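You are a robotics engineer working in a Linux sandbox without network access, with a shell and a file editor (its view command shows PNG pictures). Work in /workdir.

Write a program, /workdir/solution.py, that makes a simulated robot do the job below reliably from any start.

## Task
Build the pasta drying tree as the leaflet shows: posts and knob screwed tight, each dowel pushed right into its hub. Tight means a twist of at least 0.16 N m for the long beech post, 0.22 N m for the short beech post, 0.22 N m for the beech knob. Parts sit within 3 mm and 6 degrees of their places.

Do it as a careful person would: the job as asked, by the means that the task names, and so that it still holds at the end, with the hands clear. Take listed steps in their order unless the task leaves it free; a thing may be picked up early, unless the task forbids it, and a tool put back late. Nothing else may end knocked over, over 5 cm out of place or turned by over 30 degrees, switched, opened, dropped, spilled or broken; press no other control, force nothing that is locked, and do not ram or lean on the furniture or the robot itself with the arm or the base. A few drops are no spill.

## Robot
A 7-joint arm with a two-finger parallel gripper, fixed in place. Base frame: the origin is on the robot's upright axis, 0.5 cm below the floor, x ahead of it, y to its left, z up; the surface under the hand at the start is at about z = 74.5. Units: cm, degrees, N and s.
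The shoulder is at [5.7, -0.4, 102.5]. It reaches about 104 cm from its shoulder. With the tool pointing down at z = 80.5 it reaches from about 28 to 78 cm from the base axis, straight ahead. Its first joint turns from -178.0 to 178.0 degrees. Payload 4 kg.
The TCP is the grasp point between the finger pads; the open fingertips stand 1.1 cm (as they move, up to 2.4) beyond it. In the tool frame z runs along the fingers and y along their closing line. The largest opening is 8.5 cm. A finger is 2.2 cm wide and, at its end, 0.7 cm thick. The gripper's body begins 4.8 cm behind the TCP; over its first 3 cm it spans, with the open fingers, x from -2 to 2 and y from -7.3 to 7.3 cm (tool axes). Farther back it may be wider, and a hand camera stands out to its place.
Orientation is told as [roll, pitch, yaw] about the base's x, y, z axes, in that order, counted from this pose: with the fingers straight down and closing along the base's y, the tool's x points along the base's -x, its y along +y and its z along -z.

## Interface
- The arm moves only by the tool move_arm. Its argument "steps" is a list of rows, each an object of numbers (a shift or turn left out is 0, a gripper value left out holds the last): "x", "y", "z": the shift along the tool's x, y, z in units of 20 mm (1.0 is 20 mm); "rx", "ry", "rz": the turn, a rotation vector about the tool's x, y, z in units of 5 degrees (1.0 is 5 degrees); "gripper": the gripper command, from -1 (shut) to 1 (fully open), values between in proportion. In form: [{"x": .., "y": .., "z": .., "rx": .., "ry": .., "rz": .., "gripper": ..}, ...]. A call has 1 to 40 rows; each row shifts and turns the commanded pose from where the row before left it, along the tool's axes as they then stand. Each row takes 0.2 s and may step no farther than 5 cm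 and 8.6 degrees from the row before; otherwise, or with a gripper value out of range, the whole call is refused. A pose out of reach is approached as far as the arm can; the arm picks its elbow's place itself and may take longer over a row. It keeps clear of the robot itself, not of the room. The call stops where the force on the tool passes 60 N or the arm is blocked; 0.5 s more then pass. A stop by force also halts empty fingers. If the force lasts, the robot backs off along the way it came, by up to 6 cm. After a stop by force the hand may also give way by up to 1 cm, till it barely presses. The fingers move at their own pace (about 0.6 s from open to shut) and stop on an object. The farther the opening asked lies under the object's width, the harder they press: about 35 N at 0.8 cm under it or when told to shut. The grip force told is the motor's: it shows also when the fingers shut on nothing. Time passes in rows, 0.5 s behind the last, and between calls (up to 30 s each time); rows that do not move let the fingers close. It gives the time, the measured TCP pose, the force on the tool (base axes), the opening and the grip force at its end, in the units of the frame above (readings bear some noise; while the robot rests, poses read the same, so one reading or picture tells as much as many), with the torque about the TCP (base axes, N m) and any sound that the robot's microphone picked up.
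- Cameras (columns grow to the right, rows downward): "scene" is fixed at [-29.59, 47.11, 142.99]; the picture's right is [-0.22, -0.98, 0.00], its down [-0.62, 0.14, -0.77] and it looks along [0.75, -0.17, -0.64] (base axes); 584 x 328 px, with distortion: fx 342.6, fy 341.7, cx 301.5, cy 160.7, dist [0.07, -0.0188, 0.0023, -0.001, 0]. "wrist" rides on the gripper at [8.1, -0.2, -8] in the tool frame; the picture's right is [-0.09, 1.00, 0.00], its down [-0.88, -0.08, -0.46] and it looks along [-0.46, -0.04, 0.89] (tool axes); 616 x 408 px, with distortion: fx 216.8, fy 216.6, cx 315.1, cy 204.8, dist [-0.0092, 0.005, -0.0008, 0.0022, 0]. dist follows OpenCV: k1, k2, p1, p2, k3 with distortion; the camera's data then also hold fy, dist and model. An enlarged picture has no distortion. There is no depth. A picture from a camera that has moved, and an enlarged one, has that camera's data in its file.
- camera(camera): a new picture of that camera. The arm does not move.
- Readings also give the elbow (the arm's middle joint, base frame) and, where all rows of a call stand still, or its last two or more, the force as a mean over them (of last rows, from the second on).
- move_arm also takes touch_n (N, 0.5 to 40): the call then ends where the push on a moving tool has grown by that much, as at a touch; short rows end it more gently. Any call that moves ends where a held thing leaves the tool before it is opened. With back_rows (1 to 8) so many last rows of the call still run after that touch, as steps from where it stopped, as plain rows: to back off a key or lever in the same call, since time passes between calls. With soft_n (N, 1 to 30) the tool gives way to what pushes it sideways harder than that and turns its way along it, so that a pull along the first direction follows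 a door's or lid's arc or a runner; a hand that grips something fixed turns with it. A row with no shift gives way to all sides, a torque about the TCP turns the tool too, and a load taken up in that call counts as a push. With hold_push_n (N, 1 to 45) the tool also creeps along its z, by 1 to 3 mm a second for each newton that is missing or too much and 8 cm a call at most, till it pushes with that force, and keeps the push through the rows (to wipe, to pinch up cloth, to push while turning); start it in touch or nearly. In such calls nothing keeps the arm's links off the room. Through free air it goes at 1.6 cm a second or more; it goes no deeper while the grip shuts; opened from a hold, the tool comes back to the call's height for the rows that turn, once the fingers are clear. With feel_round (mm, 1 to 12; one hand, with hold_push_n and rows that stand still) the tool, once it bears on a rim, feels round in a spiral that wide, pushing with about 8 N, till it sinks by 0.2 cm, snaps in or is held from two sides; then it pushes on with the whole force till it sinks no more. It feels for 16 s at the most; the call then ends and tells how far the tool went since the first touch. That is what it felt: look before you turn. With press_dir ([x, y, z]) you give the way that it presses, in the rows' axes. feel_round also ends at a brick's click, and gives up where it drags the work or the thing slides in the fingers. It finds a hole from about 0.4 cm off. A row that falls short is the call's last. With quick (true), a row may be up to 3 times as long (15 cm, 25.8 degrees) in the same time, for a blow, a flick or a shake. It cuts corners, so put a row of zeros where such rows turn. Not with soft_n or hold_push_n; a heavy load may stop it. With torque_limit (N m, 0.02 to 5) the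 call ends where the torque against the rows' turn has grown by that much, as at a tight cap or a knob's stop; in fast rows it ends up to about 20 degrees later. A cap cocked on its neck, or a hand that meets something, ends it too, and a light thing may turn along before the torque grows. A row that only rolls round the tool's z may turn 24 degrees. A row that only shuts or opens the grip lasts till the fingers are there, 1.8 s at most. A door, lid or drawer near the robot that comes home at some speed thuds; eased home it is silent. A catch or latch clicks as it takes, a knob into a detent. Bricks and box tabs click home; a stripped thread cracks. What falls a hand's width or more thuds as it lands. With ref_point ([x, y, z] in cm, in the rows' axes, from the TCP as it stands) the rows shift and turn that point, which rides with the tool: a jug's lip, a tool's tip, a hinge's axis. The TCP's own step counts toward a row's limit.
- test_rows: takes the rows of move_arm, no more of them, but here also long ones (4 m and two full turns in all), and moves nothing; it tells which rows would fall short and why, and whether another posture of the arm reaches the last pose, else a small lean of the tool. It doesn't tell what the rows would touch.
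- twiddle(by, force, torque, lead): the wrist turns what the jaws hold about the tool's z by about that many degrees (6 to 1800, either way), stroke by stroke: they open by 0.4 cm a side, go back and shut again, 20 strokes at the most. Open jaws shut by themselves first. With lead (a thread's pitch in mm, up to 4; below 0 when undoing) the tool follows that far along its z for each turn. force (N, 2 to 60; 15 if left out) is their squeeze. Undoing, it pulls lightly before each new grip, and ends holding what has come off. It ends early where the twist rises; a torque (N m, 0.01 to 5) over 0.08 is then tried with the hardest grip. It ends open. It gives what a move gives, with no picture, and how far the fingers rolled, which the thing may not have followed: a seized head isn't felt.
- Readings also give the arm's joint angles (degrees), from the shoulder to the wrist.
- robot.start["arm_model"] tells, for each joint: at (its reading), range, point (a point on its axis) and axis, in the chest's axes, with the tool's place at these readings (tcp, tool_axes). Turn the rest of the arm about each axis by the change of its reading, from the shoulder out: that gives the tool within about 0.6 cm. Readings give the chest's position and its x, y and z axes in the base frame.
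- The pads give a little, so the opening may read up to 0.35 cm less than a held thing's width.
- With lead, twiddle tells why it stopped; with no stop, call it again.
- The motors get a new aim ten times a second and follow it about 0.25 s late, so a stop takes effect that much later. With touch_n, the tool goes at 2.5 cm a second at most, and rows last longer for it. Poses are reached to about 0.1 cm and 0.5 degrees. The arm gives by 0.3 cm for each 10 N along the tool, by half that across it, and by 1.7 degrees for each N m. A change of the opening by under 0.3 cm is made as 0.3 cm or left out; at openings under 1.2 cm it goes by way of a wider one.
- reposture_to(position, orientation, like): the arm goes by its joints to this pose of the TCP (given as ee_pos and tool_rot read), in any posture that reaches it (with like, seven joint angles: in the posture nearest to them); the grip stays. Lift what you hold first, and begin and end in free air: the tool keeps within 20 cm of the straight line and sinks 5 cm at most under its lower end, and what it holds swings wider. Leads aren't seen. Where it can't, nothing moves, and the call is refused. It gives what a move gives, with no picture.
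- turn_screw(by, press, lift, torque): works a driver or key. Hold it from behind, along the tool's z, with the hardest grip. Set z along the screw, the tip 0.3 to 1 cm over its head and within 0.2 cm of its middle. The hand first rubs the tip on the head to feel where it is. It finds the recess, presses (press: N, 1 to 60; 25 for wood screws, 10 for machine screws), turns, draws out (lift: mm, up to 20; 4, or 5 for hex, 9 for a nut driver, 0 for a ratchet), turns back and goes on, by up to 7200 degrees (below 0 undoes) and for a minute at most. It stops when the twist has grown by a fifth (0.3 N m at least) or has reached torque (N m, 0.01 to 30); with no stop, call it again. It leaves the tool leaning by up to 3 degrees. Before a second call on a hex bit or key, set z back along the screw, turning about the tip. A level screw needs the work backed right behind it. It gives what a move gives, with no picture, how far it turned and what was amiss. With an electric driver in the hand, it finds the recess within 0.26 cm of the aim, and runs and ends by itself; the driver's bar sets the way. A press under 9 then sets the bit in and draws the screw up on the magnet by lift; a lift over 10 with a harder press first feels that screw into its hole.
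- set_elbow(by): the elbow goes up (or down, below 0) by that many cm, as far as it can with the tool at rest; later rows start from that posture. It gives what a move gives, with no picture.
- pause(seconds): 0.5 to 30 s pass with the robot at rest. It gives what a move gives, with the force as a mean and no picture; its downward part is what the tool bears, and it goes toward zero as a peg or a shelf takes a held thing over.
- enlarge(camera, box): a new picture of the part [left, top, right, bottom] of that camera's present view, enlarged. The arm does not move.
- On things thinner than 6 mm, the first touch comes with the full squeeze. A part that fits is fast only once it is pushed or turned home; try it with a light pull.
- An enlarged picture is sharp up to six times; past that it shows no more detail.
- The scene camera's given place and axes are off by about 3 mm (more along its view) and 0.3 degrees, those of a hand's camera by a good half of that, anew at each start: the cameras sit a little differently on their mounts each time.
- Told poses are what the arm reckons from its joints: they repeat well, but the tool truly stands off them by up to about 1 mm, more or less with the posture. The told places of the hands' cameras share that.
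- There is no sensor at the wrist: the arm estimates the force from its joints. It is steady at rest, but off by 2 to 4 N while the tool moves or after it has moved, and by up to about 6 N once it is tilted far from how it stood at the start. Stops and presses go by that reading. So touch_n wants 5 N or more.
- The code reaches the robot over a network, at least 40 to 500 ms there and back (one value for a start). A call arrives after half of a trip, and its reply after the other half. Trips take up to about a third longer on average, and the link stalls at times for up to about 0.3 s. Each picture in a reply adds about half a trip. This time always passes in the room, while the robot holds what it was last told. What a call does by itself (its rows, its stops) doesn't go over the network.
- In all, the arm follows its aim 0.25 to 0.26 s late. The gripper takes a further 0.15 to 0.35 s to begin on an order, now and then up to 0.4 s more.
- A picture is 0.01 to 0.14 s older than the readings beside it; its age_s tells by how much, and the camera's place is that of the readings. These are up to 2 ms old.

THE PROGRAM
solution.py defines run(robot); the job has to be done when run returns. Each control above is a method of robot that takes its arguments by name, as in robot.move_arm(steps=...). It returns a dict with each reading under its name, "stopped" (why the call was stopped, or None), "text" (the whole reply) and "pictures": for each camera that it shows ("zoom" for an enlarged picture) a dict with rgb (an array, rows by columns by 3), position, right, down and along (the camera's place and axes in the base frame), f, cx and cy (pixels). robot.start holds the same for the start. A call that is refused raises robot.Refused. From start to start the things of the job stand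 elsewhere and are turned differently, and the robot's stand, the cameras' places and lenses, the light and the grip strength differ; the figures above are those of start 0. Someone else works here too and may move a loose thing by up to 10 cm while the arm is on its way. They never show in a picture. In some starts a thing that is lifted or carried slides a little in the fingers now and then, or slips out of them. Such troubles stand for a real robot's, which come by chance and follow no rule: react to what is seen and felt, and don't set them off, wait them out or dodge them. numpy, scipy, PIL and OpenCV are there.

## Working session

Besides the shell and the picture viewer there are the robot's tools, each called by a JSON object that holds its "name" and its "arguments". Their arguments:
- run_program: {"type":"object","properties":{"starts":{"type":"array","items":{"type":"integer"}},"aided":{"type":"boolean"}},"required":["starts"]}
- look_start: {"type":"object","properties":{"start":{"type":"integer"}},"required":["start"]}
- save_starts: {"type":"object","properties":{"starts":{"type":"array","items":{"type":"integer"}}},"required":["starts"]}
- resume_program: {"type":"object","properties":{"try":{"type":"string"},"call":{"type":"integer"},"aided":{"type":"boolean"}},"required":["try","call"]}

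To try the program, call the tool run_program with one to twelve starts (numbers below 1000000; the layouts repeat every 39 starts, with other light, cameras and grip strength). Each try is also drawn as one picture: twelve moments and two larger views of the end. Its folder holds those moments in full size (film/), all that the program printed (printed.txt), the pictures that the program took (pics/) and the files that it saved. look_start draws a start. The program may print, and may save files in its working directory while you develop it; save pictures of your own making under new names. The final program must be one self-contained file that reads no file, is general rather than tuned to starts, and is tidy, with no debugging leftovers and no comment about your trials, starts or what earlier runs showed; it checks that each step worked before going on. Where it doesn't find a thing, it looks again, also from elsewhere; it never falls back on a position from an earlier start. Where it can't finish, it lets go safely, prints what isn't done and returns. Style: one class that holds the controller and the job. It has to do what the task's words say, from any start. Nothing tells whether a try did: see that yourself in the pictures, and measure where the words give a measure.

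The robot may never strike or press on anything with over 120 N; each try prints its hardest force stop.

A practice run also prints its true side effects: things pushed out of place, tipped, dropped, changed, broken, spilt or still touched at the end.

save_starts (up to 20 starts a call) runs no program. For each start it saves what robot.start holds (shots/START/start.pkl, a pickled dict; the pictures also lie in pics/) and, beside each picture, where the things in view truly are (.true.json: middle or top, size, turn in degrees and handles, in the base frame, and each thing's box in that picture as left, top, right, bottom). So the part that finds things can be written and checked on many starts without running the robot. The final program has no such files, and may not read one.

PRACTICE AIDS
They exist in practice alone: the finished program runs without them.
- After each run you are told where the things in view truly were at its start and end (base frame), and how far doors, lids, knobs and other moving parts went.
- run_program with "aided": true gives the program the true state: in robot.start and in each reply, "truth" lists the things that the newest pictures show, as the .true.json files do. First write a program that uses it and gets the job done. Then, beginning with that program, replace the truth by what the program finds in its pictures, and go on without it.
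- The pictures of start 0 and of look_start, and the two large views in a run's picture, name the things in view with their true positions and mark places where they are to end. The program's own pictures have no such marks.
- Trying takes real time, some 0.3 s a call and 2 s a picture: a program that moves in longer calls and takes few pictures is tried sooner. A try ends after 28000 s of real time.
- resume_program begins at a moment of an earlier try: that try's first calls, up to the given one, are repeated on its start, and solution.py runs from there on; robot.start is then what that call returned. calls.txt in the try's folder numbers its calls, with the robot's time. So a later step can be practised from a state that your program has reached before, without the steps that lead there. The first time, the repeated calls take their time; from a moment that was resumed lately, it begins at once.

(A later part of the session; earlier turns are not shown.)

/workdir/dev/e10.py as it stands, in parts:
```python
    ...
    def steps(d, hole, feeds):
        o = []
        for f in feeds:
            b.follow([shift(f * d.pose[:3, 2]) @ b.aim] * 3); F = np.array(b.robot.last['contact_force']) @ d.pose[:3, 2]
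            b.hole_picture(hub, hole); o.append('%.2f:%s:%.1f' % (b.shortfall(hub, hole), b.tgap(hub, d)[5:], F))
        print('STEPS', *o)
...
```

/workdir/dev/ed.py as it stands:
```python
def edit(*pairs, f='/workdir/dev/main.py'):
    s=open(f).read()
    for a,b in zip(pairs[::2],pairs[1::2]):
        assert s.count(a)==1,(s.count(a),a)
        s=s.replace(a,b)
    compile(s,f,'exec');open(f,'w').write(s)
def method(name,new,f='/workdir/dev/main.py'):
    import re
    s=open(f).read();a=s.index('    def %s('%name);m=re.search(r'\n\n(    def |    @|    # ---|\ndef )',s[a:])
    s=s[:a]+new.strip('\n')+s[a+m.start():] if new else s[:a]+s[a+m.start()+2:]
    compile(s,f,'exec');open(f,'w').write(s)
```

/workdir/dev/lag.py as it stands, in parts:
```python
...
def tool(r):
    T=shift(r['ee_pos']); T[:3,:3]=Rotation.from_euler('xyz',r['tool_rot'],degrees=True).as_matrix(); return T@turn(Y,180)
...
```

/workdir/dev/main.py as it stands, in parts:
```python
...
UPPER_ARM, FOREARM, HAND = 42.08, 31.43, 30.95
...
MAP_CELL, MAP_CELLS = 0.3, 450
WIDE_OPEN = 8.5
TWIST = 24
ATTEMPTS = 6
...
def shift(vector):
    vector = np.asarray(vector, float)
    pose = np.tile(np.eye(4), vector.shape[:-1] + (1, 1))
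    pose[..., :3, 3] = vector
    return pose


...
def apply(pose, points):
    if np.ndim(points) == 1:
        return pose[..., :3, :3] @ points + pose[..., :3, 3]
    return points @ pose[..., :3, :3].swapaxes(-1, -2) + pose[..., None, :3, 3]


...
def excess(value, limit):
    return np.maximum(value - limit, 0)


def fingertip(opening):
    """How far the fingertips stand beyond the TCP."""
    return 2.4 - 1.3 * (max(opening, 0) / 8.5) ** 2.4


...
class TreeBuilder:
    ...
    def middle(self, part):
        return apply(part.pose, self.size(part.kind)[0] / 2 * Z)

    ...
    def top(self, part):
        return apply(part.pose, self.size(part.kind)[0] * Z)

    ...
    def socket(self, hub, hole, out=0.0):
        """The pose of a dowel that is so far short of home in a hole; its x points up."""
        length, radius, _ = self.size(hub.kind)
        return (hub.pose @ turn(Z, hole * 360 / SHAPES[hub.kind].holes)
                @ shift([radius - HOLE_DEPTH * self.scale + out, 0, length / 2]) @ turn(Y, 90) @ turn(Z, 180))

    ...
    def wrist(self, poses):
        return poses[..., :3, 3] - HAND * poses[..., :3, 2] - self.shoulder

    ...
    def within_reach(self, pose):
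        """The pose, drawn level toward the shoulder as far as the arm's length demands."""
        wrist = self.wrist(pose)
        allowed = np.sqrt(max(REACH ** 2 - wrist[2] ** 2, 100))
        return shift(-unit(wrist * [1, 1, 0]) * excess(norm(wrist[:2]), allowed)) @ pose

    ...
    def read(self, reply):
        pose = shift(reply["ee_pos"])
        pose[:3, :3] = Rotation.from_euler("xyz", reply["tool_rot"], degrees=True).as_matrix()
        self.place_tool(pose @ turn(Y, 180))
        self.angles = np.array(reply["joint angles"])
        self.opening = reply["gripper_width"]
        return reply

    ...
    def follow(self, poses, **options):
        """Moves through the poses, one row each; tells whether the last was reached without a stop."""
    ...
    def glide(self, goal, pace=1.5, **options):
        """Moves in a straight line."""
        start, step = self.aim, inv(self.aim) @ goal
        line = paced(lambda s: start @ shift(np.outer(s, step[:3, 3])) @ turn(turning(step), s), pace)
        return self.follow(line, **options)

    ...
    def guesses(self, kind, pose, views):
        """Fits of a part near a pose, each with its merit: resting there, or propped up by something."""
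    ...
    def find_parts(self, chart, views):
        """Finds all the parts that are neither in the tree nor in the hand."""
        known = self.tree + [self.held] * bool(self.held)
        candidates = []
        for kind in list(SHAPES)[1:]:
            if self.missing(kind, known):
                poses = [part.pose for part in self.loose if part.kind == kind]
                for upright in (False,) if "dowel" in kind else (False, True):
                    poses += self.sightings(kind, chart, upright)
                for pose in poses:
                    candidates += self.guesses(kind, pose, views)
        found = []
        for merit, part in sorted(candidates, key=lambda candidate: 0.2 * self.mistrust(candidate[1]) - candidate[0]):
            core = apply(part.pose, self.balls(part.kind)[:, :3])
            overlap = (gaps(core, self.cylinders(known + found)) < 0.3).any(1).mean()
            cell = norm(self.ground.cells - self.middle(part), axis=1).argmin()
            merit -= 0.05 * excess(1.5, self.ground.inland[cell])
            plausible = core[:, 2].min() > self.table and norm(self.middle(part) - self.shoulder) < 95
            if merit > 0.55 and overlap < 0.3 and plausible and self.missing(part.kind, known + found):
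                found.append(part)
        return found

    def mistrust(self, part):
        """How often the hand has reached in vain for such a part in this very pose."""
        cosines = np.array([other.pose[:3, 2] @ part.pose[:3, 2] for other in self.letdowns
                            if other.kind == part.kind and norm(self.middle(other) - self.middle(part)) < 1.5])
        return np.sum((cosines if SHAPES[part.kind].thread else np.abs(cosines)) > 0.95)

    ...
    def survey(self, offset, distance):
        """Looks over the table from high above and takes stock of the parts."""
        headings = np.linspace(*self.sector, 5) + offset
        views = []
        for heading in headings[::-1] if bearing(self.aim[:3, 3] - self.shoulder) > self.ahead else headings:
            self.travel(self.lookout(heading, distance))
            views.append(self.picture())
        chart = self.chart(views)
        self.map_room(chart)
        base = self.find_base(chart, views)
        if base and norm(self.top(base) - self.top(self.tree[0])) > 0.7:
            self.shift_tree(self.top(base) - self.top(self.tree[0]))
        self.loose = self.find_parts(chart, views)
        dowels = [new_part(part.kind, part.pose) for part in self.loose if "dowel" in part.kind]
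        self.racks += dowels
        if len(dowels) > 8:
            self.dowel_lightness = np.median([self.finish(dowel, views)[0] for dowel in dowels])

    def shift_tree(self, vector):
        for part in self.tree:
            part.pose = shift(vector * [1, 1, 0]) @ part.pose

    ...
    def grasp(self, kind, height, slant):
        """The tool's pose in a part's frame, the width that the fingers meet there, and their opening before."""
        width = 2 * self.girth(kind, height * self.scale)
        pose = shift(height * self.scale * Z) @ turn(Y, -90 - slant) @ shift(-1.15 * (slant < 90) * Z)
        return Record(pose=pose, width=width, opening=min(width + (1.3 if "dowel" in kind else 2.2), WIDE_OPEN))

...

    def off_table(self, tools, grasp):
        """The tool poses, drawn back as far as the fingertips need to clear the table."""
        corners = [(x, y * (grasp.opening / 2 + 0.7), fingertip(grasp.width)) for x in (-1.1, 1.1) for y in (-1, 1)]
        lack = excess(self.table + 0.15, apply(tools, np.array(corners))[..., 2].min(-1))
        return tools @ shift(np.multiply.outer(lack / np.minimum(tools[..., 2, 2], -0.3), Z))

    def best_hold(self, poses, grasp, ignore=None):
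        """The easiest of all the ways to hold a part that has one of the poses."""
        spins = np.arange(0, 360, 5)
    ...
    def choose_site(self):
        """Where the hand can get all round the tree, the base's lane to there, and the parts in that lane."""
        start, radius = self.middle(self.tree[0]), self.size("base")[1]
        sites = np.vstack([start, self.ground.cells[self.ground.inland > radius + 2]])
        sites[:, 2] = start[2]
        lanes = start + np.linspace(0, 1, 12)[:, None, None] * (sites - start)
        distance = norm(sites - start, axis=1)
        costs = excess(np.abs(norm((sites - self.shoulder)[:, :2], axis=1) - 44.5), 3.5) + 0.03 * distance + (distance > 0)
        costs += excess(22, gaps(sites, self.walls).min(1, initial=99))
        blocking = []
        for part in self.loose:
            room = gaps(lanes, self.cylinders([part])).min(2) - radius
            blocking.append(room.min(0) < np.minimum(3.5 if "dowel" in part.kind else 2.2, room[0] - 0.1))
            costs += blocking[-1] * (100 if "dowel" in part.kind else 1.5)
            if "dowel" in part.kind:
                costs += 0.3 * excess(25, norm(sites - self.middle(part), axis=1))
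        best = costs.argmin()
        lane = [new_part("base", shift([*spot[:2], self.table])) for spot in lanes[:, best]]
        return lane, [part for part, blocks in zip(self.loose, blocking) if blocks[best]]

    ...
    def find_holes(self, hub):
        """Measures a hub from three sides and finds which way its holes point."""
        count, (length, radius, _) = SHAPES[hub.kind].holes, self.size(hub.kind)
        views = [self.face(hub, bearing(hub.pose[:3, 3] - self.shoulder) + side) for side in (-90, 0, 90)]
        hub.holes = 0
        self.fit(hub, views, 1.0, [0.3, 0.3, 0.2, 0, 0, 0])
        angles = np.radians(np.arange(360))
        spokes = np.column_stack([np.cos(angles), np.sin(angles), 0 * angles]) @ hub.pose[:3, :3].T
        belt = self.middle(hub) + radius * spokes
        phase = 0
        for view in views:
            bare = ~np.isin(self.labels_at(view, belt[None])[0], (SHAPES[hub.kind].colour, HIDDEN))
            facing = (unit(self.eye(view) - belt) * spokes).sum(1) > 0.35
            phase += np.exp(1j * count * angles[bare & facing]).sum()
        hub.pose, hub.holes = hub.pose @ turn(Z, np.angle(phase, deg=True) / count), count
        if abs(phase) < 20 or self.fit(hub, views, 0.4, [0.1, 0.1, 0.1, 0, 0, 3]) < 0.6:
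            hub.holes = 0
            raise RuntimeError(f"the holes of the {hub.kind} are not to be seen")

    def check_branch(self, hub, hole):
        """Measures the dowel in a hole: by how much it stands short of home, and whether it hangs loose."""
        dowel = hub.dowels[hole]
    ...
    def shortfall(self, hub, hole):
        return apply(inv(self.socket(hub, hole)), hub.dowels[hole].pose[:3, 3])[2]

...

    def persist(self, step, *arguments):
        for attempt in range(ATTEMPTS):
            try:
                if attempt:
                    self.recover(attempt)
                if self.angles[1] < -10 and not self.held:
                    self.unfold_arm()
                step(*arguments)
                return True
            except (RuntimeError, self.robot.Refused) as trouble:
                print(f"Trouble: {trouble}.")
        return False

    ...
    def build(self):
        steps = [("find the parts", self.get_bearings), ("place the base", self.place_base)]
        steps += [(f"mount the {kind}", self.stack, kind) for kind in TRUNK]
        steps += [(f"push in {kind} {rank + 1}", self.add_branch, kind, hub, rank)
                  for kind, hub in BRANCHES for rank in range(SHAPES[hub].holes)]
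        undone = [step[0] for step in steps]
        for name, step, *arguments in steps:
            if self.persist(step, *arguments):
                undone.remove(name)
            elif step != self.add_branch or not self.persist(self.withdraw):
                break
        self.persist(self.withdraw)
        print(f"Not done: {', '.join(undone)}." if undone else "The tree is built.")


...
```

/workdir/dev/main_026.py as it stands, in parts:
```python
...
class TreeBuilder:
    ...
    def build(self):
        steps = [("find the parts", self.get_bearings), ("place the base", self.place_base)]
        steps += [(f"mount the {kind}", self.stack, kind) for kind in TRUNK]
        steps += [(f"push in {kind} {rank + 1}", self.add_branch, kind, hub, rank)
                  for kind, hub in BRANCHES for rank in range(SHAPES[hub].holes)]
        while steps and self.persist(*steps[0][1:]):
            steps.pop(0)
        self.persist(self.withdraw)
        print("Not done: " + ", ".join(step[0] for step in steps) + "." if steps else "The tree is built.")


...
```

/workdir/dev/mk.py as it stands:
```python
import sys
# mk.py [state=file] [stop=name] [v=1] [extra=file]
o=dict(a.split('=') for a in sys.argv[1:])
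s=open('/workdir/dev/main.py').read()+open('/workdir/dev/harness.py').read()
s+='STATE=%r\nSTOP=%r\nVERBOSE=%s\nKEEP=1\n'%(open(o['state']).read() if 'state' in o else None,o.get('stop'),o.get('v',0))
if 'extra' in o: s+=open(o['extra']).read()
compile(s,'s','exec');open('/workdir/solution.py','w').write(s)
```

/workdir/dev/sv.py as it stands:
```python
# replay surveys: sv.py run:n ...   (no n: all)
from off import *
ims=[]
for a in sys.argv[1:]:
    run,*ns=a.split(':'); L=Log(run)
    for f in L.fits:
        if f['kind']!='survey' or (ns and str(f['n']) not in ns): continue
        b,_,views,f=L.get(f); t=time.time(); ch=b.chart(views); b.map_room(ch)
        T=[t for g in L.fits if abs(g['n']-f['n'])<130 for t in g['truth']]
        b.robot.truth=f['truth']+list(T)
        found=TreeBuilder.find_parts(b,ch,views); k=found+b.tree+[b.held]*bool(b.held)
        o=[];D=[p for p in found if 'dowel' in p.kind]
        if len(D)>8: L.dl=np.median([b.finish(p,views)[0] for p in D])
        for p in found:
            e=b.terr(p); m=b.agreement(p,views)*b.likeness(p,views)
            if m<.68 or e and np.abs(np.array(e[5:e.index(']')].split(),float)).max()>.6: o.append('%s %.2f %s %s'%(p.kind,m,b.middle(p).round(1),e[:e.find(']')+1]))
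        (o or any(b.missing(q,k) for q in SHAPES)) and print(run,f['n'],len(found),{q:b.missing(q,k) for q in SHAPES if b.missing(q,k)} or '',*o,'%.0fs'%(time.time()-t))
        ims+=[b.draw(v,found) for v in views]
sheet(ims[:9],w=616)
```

{"name": "resume_program", "arguments": {"try": "039_start62", "call": 191, "aided": true}}

```text
start 62: the program ran to its end; ended at 783 s after 11 calls; force stops 0; side effects: tree short dowel is still touched; picture: runs/040_start62/film.png
truly, at the start (base frame, cm): marble base middle [47.3, -17.4, 76.4], turned -99.0 degrees; green hub middle [40.2, -31.7, 76.1], turned -102.0 degrees; short dowel middle [58.8, 19.9, 76.7], turned -110.0 degrees; short dowel middle [57.7, 17.0, 76.7], turned -110.0 degrees; short dowel middle [56.7, 14.2, 76.7], turned -110.0 degrees; short dowel middle [55.7, 11.4, 76.7], turned -110.0 degrees; short dowel middle [54.6, 8.5, 76.7], turned -110.0 degrees; red hub middle [35.4, 4.6, 76.1], turned 3.0 degrees; long dowel middle [36.7, -44.1, 76.7], turned -62.0 degrees; long dowel middle [38.1, -46.8, 76.7], turned -62.0 degrees; long dowel middle [39.4, -49.2, 76.7], turned -62.0 degrees; long dowel middle [40.9, -52.1, 76.7], turned -62.0 degrees; long dowel middle [42.4, -54.7, 76.7], turned -62.0 degrees; long dowel middle [43.7, -57.2, 76.7], turned -62.0 degrees; long beech post middle [56.9, -29.3, 76.5], turned 73.0 degrees; short beech post middle [53.0, -3.2, 76.5], turned -175.0 degrees
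truly, at the end (base frame, cm): marble base middle [47.1, -17.4, 76.4], turned -118.0 degrees; green hub middle [47.1, -17.4, 90.0], turned -91.0 degrees; short dowel middle [58.1, 17.9, 77.3], turned 70.0 degrees; short dowel middle [57.8, 17.0, 76.7], turned -110.0 degrees; short dowel middle [56.8, 14.2, 76.7], turned -110.0 degrees; short dowel middle [55.7, 11.3, 76.7], turned -110.0 degrees; short dowel middle [54.6, 8.5, 85.5], turned -110.0 degrees; red hub middle [47.2, -17.4, 99.7], turned -42.0 degrees; long dowel middle [36.7, -44.1, 76.7], turned -62.0 degrees; long dowel middle [38.1, -46.8, 76.7], turned -62.0 degrees; long dowel middle [39.4, -49.2, 76.7], turned -62.0 degrees; long dowel middle [40.9, -52.1, 76.7], turned -62.0 degrees; long dowel middle [42.4, -54.7, 76.7], turned -62.0 degrees; long dowel middle [43.7, -57.2, 76.7], turned -62.0 degrees; long beech post middle [47.1, -17.4, 84.6], turned -143.0 degrees; short beech post middle [47.1, -17.4, 96.7], turned -149.0 degrees
```

```bash
cd /workdir && cat runs/040_start62/printed.txt | cut -c1-220; python - <<'E'
import cv2,numpy as np,glob
R=[np.hstack([cv2.resize(cv2.imread(f),(330,240)) for f in sorted(glob.glob('/workdir/runs/040_start62/%s_*.jpg'%k))]) for k in 'xy']
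cv2.imwrite('/workdir/view/a.png',np.vstack(R))
E
```

```text
0 [55.79  7.87 78.09] [-2.0, -0.4, 3.2] 2.48 [[58.8, 19.9, 76.7], [57.7, 17.1, 76.7], [56.7, 14.2, 76.7], [55.7, 11.4, 76.7], [54.6, 8.6, 76.7]]
1 [55.86  7.83 78.08] [-0.7, -0.6, 4.5] 1.12 [[58.1, 17.9, 77.3], [57.8, 17.0, 76.7], [56.8, 14.1, 76.7], [55.7, 11.2, 76.7], [54.7, 8.5, 76.7]]
2 [55.73  7.82 82.36] [-0.5, 0.7, -0.4] 1.12 [[58.1, 17.9, 77.3], [57.8, 17.0, 76.7], [56.8, 14.2, 76.7], [55.7, 11.3, 76.7], [54.6, 8.6, 81.0]]
3 [55.72  7.85 86.92] [0.1, 0.5, 0.4] 1.12 [[58.1, 17.9, 77.3], [57.8, 17.0, 76.7], [56.8, 14.2, 76.7], [55.7, 11.3, 76.7], [54.6, 8.5, 85.5]]
END calls 189 t 783 real 13 mount [ 0.1  -0.07 -0.07] [0.03 0.04 0.  ] [-0.03 -0.13]
```

View /workdir/view/a.png

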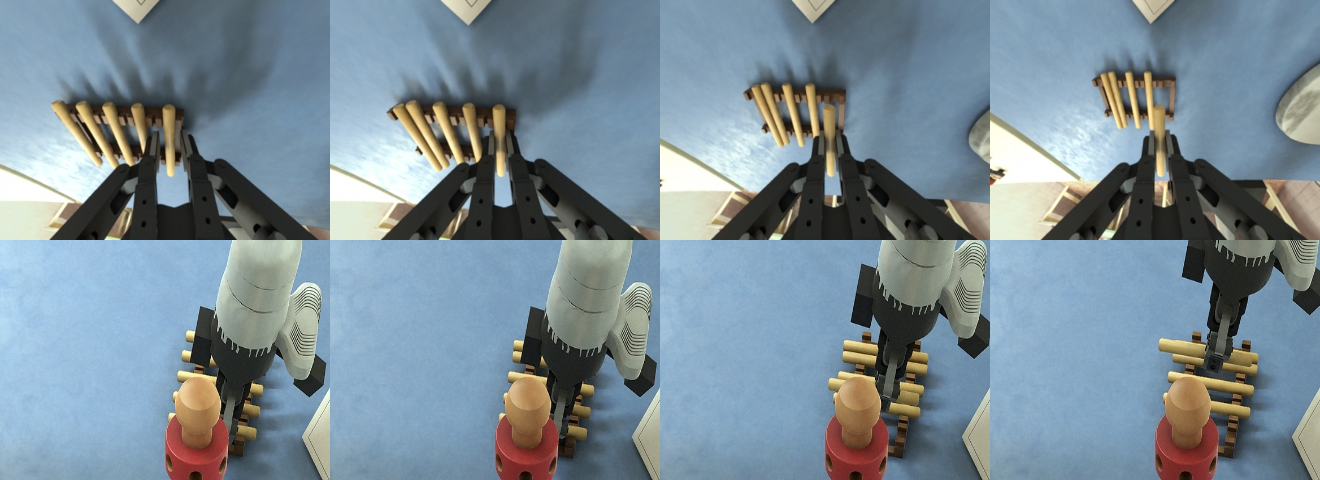

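```bash
cd /workdir && cat > dev/x1.py <<'E'
def custom(b):
    b.read(b.robot.start); b.aim = b.tool
    def show(tag):
        c = [(x, y * (b.opening / 2 + k), fingertip(b.opening)) for y in (-1, 1) for k in (0, .7) for x in (-1.1, 1.1)]
        print(tag, b.tool[:3, 3], b.robot.last['contact_force'], b.opening, apply(b.tool, np.array(c))[:, 2] - b.table)
    show('0')
    for k in range(3):
        b.follow([shift(.1 * Z) @ b.aim] * 3); show('up')
    for k in range(8):
        b.follow([shift(-.1 * Z) @ b.aim] * 3); show('down')
    b.glide(shift(5 * Z) @ b.aim)
E
python dev/mk.py state=runs/039_start62/state_stack_knob_178.b64 extra=dev/x1.py
```

```text
(no output)
```

{"name": "resume_program", "arguments": {"try": "039_start62", "call": 191}}

```text
start 62: the program ran to its end; ended at 792 s after 12 calls; force stops 0; side effects: none; picture: runs/041_start62/film.png
truly, at the start (base frame, cm): marble base middle [47.3, -17.4, 76.4], turned -99.0 degrees; green hub middle [40.2, -31.7, 76.1], turned -102.0 degrees; short dowel middle [58.8, 19.9, 76.7], turned -110.0 degrees; short dowel middle [57.7, 17.0, 76.7], turned -110.0 degrees; short dowel middle [56.7, 14.2, 76.7], turned -110.0 degrees; short dowel middle [55.7, 11.4, 76.7], turned -110.0 degrees; short dowel middle [54.6, 8.5, 76.7], turned -110.0 degrees; red hub middle [35.4, 4.6, 76.1], turned 3.0 degrees; long dowel middle [36.7, -44.1, 76.7], turned -62.0 degrees; long dowel middle [38.1, -46.8, 76.7], turned -62.0 degrees; long dowel middle [39.4, -49.2, 76.7], turned -62.0 degrees; long dowel middle [40.9, -52.1, 76.7], turned -62.0 degrees; long dowel middle [42.4, -54.7, 76.7], turned -62.0 degrees; long dowel middle [43.7, -57.2, 76.7], turned -62.0 degrees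; long beech post middle [56.9, -29.3, 76.5], turned 73.0 degrees; short beech post middle [53.0, -3.2, 76.5], turned -175.0 degrees
truly, at the end (base frame, cm): marble base middle [47.1, -17.4, 76.4], turned -118.0 degrees; green hub middle [47.1, -17.4, 90.0], turned -91.0 degrees; short dowel middle [59.1, 20.3, 76.7], turned -111.0 degrees; short dowel middle [58.0, 17.5, 76.7], turned -111.0 degrees; short dowel middle [56.9, 14.7, 76.7], turned -111.0 degrees; short dowel middle [55.9, 11.9, 76.7], turned -111.0 degrees; short dowel middle [54.8, 9.0, 76.7], turned -111.0 degrees; red hub middle [47.2, -17.4, 99.7], turned -42.0 degrees; long dowel middle [36.7, -44.1, 76.7], turned -62.0 degrees; long dowel middle [38.1, -46.8, 76.7], turned -62.0 degrees; long dowel middle [39.4, -49.2, 76.7], turned -62.0 degrees; long dowel middle [40.9, -52.1, 76.7], turned -62.0 degrees; long dowel middle [42.4, -54.7, 76.7], turned -62.0 degrees; long dowel middle [43.7, -57.2, 76.7], turned -62.0 degrees; long beech post middle [47.1, -17.4, 84.6], turned -143.0 degrees; short beech post middle [47.1, -17.4, 96.7], turned -149.0 degrees
```

```bash
cd /workdir && grep . runs/041_start62/printed.txt | cut -c1-220
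```

```text
0 [55.77  7.87 78.09] [-2.0, -0.4, 3.2] 2.48 [1.32 0.96 1.44 1.08 0.9  0.54 0.78 0.42]
up [55.77  7.87 78.09] [-1.6, -0.2, 1.9] 2.48 [1.32 0.96 1.44 1.08 0.9  0.54 0.78 0.42]
up [55.69  7.85 78.13] [-0.7, -0.3, -0.3] 2.48 [1.36 1.   1.48 1.12 0.94 0.58 0.82 0.46]
up [55.75  7.87 78.19] [-0.4, 0.7, -0.8] 2.48 [1.42 1.06 1.54 1.18 1.   0.64 0.88 0.52]
down [55.76  7.84 78.12] [-0.2, 0.5, 0.1] 2.48 [1.35 0.99 1.47 1.11 0.93 0.57 0.81 0.45]
down [55.76  7.83 78.1 ] [-0.8, 0.8, 1.6] 2.48 [1.33 0.97 1.45 1.09 0.91 0.55 0.79 0.43]
down [55.76  7.82 78.09] [-1.3, 0.7, 3.8] 2.48 [1.32 0.96 1.44 1.08 0.9  0.54 0.78 0.42]
down [55.76  7.81 78.08] [-2.1, 0.4, 5.9] 2.48 [1.31 0.95 1.42 1.07 0.89 0.53 0.77 0.41]
down [55.76  7.85 78.05] [-2.6, -0.2, 7.6] 2.48 [1.27 0.92 1.39 1.03 0.86 0.5  0.74 0.39]
down [55.78  7.75 78.01] [-3.3, -0.6, 8.4] 2.53 [1.24 0.88 1.36 1.   0.82 0.46 0.7  0.35]
down [55.86  7.69 77.91] [-2.7, -1.1, 8.0] 2.56 [1.14 0.79 1.26 0.91 0.72 0.36 0.6  0.25]
down [55.92  7.7  77.79] [-1.9, -0.7, 6.9] 2.64 [1.03 0.69 1.15 0.8  0.59 0.24 0.47 0.12]
END calls 190 t 792 real 26 mount [ 0.1  -0.07 -0.07] [0.03 0.04 0.  ] [-0.03 -0.13]
```

```bash
cd /workdir && for r in runs/0{25,26,28,34,37,39}_*; do awk -v r=${r#runs/} '/ took /{n++} /slipped out/{printf "%s:%s%s(lift %d) ", r,$3,$4,n}' $r/printed.txt; done; echo; cat > /tmp/e4.py <<'E'
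import sys; sys.path.insert(0,'/workdir/dev')
from ed import *
method('off_table','''
    def off_table(self, tools, grasp):
        """The tool poses, drawn back as far as the fingertips need to clear the table or a rack's cross-bar."""
        corners = [(x, y * (grasp.opening / 2 + 0.7), fingertip(grasp.width)) for x in (-1.1, 1.1) for y in (-1, 1)]
        floor = self.table + np.clip(apply(tools, GRIP_POINT * Z)[..., 2] - self.table - grasp.width, 0.15, 0.75)
        lack = excess(floor, apply(tools, np.array(corners))[..., 2].min(-1))
        return tools @ shift(np.multiply.outer(lack / np.minimum(tools[..., 2, 2], -0.3), Z))
''')
edit('shift(-1.15 * (slant < 90) * Z)','shift(-GRIP_POINT * (slant < 90) * Z)',
'WIDE_OPEN = 8.5\n','WIDE_OPEN, GRIP_POINT = 8.5, 1.15\n',
'''            cell = norm(self.ground.cells - self.middle(part), axis=1).argmin()
            merit -= 0.05 * excess(1.5, self.ground.inland[cell])
''','',
'''                    candidates += self.guesses(kind, pose, views)
''','''                    candidates += [(merit - 0.1 * excess(1.5, self.inland(part)), part)
                                   for merit, part in self.guesses(kind, pose, views)]
''',
'''    def mistrust(self, part):
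''','''    def inland(self, part):
        """How far a part is from the table's border."""
        return self.ground.inland[norm(self.ground.cells - self.middle(part), axis=1).argmin()]

    def mistrust(self, part):
''')
E
python /tmp/e4.py; cd dev; python sv.py 037_start21 039_start62:314:328:345:359 | cut -c1-250
```

```text
025_start3:greenhub(lift 1) 026_start2:shortpost(lift 2) 026_start2:shortpost(lift 2) 026_start23:longdowel(lift 18) 026_start30:longdowel(lift 19) 028_start14:longpost(lift 1) 028_start24:shortpost(lift 3) 028_start33:longpost(lift 0) 034_start23:knobslipped(lift 5) 034_start29:greenhub(lift 1) 037_start16:redhub(lift 4) 037_start21:greenhub(lift 2) 037_start8:longpost(lift 0) 037_start8:shortpost(lift 3) 
037_start21 100 14 {'green hub': 1} 11s
039_start62 314 7 {'short dowel': 1} short dowel 0.64 [57.7 16.8 76.8] ERR [ 0.02 -0.    0.07] 6s
039_start62 328 7 {'short dowel': 1} short dowel 0.62 [57.7 16.8 76.8] ERR [ 0.   -0.05  0.07] 7s
039_start62 345 8  short dowel 0.52 [ 43.4 -51.2  75.5] ERR [  6.42 -30.74 -14.62] short dowel 0.60 [25.2 17.5 76.8] ERR [-30.53   6.34   0.08] 7s
039_start62 359 8  short dowel 0.64 [58.1 18.3 77. ] ERR [ 0.07  0.22 -0.23] short dowel 0.66 [57.7 16.8 76.8] ERR [ 0.04 -0.04  0.08] 6s
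```

```bash
cd /workdir; ls shots | wc -l; cat > /tmp/e5.py <<'E'
import sys; sys.path.insert(0,'/workdir/dev')
from ed import *
edit('''            self.shift_tree(self.top(base) - self.top(self.tree[0]))
''','''            self.shift_tree(self.top(base) - self.top(self.tree[0]))
            # A tree that has been moved may have been turned as well, so its holes have to be found anew.
            for part in self.tree:
                part.holes = 0
''',
'''            raise RuntimeError(f"the holes of the {hub.kind} are not to be seen")
''','''            raise RuntimeError(f"the holes of the {hub.kind} are not to be seen")
        for hole, dowel in hub.dowels.items():
            dowel.pose = self.socket(hub, hole, excess(self.shortfall(hub, hole), 0))
''')
E
python /tmp/e5.py; python - <<'E'
import cv2,numpy as np,glob
ims=[]
for r in sorted(glob.glob('/workdir/runs/03[79]_*'))[:20]:
    im=cv2.imread(r+'/film.png')[600:,640:]; ims.append(cv2.resize(im[:220,130:530],(320,176),interpolation=cv2.INTER_AREA))
cv2.imwrite('/workdir/view/a.png',np.vstack([np.hstack(ims[i:i+5]) for i in range(0,20,5)]))
E
```

```text
59
```

View /workdir/view/a.png

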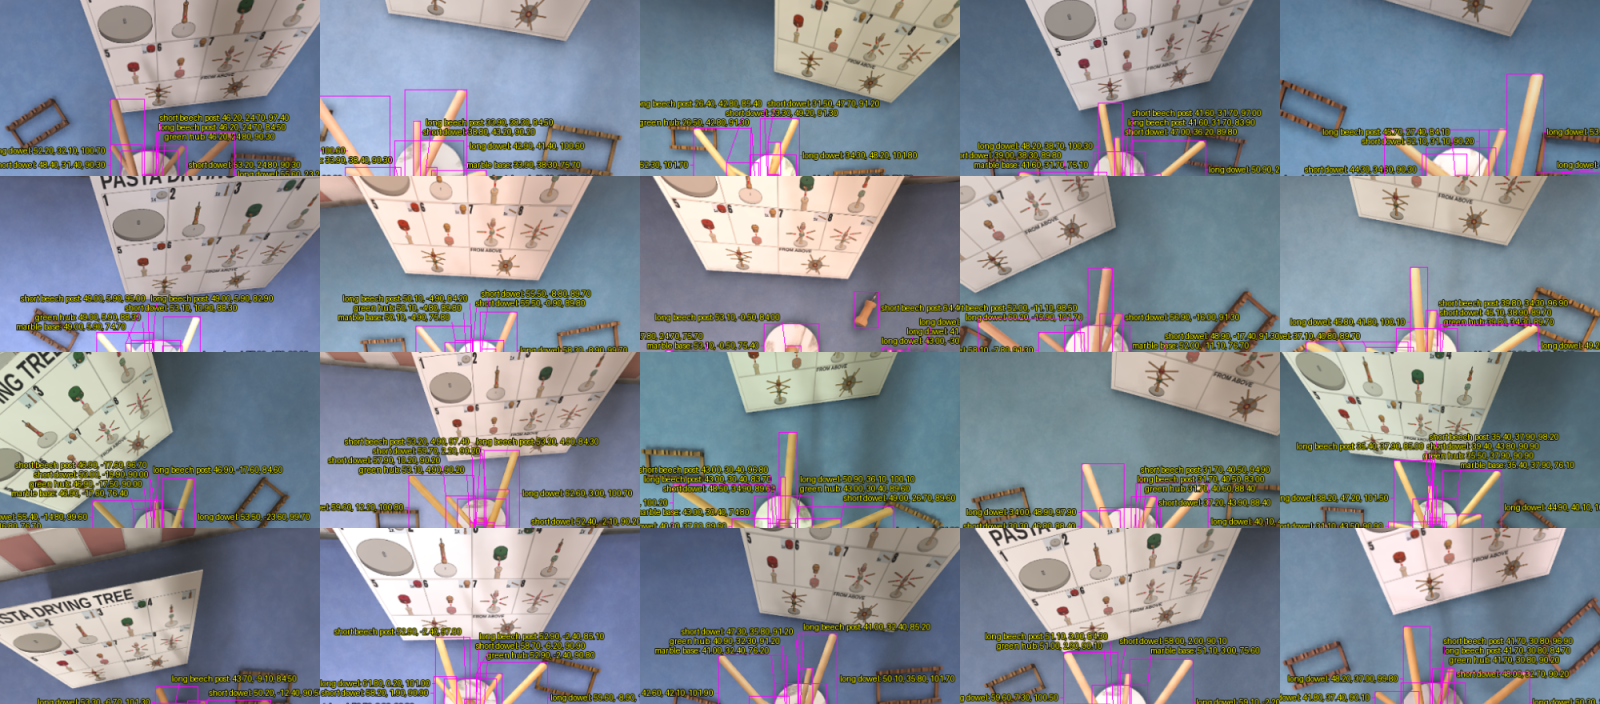

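```bash
cd /workdir && awk 'length>120{print FILENAME":"FNR": "$0}' dev/main.py; python -m pyflakes dev/main.py 2>&1 | head; python - <<'E'
import re
s=open('/workdir/dev/main.py').read()
for n in set(re.findall(r'def (\w+)',s))|set(re.findall(r'\b[A-Z_]{3,}\b',s))|set(re.findall(r'self\.(\w+)',s)):
    if len(re.findall(r'\b'+n+r'\b',s))<2: print('once',n)
E
grep -n "#" dev/main.py | grep -v -- "-----" | cut -c1-170
```

```text
dev/main.py:233:         lift = np.arccos(wrist[..., 2] / span) - np.arctan2(FOREARM * np.sin(elbow), UPPER_ARM + FOREARM * np.cos(elbow))
dev/main.py:355:                 ends = [self.within_reach(shift([*chance.normal(0, spread, 2), level - end[2, 3]]) @ end) for end in ends]
dev/main.py:1022:         costs = excess(np.abs(norm((sites - self.shoulder)[:, :2], axis=1) - 44.5), 3.5) + 0.03 * distance + (distance > 0)
python3.13: No module named pyflakes
once run
once __init__
once INTER_LINEAR
once TCP
once BORDER_REPLICATE
457:        # The contour runs up each face at its limb angle and round each rim to the next face's angle.
753:            # A tree that has been moved may have been turned as well, so its holes have to be found anew.
1069:            # A part that is nowhere on the table may have slipped onto its stud.
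1105:            # Held from above, it can be started on its thread, so that it cannot topple when it is let go.
1117:        # A light base may turn on the table before the full twist is reached.
1166:        # From this distance the dowel's end shows against the base, not against the floor.
1193:        # Beside the hole the tip shows against the hub's plain colour.
1242:        # Held by the very fingertips, a dowel would roll out where the hole gets tight; it is gripped anew there.
```

```bash
cd /workdir && cat > /tmp/e6.py <<'E'
import sys; sys.path.insert(0,'/workdir/dev')
from ed import *
edit('''        lift = np.arccos(wrist[..., 2] / span) - np.arctan2(FOREARM * np.sin(elbow), UPPER_ARM + FOREARM * np.cos(elbow))
''','''        lift = np.arccos(wrist[..., 2] / span)
        lift -= np.arctan2(FOREARM * np.sin(elbow), UPPER_ARM + FOREARM * np.cos(elbow))
''',
'''                ends = [self.within_reach(shift([*chance.normal(0, spread, 2), level - end[2, 3]]) @ end) for end in ends]
''','''                ends = [self.within_reach(shift([*chance.normal(0, spread, 2), level - end[2, 3]]) @ end)
                        for end in ends]
''',
'''        distance = norm(sites - start, axis=1)
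        costs = excess(np.abs(norm((sites - self.shoulder)[:, :2], axis=1) - 44.5), 3.5) + 0.03 * distance + (distance > 0)
''','''        distance, span = norm(sites - start, axis=1), norm((sites - self.shoulder)[:, :2], axis=1)
        costs = excess(np.abs(span - 44.5), 3.5) + 0.03 * distance + (distance > 0)
''',
'''        undone = [step[0] for step in steps]
        for name, step, *arguments in steps:
            if self.persist(step, *arguments):
                undone.remove(name)
            elif step != self.add_branch or not self.persist(self.withdraw):
                break
        self.persist(self.withdraw)
        print(f"Not done: {', '.join(undone)}." if undone else "The tree is built.")
''','''        while steps and self.persist(*steps[0][1:]):
            del steps[0]
        self.persist(self.withdraw)
        print(f"Not done: {', '.join(name for name, *_ in steps)}." if steps else "The tree is built.")
''',
'''    def persist(self, step, *arguments):
''','''    def persist(self, step, *arguments):
        """Tries a step till it works, a few times at most; tells whether it did."""
''')
E
python /tmp/e6.py && cp dev/main.py solution.py && cp dev/main.py dev/main_042.py
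```

```text
(no output)
```

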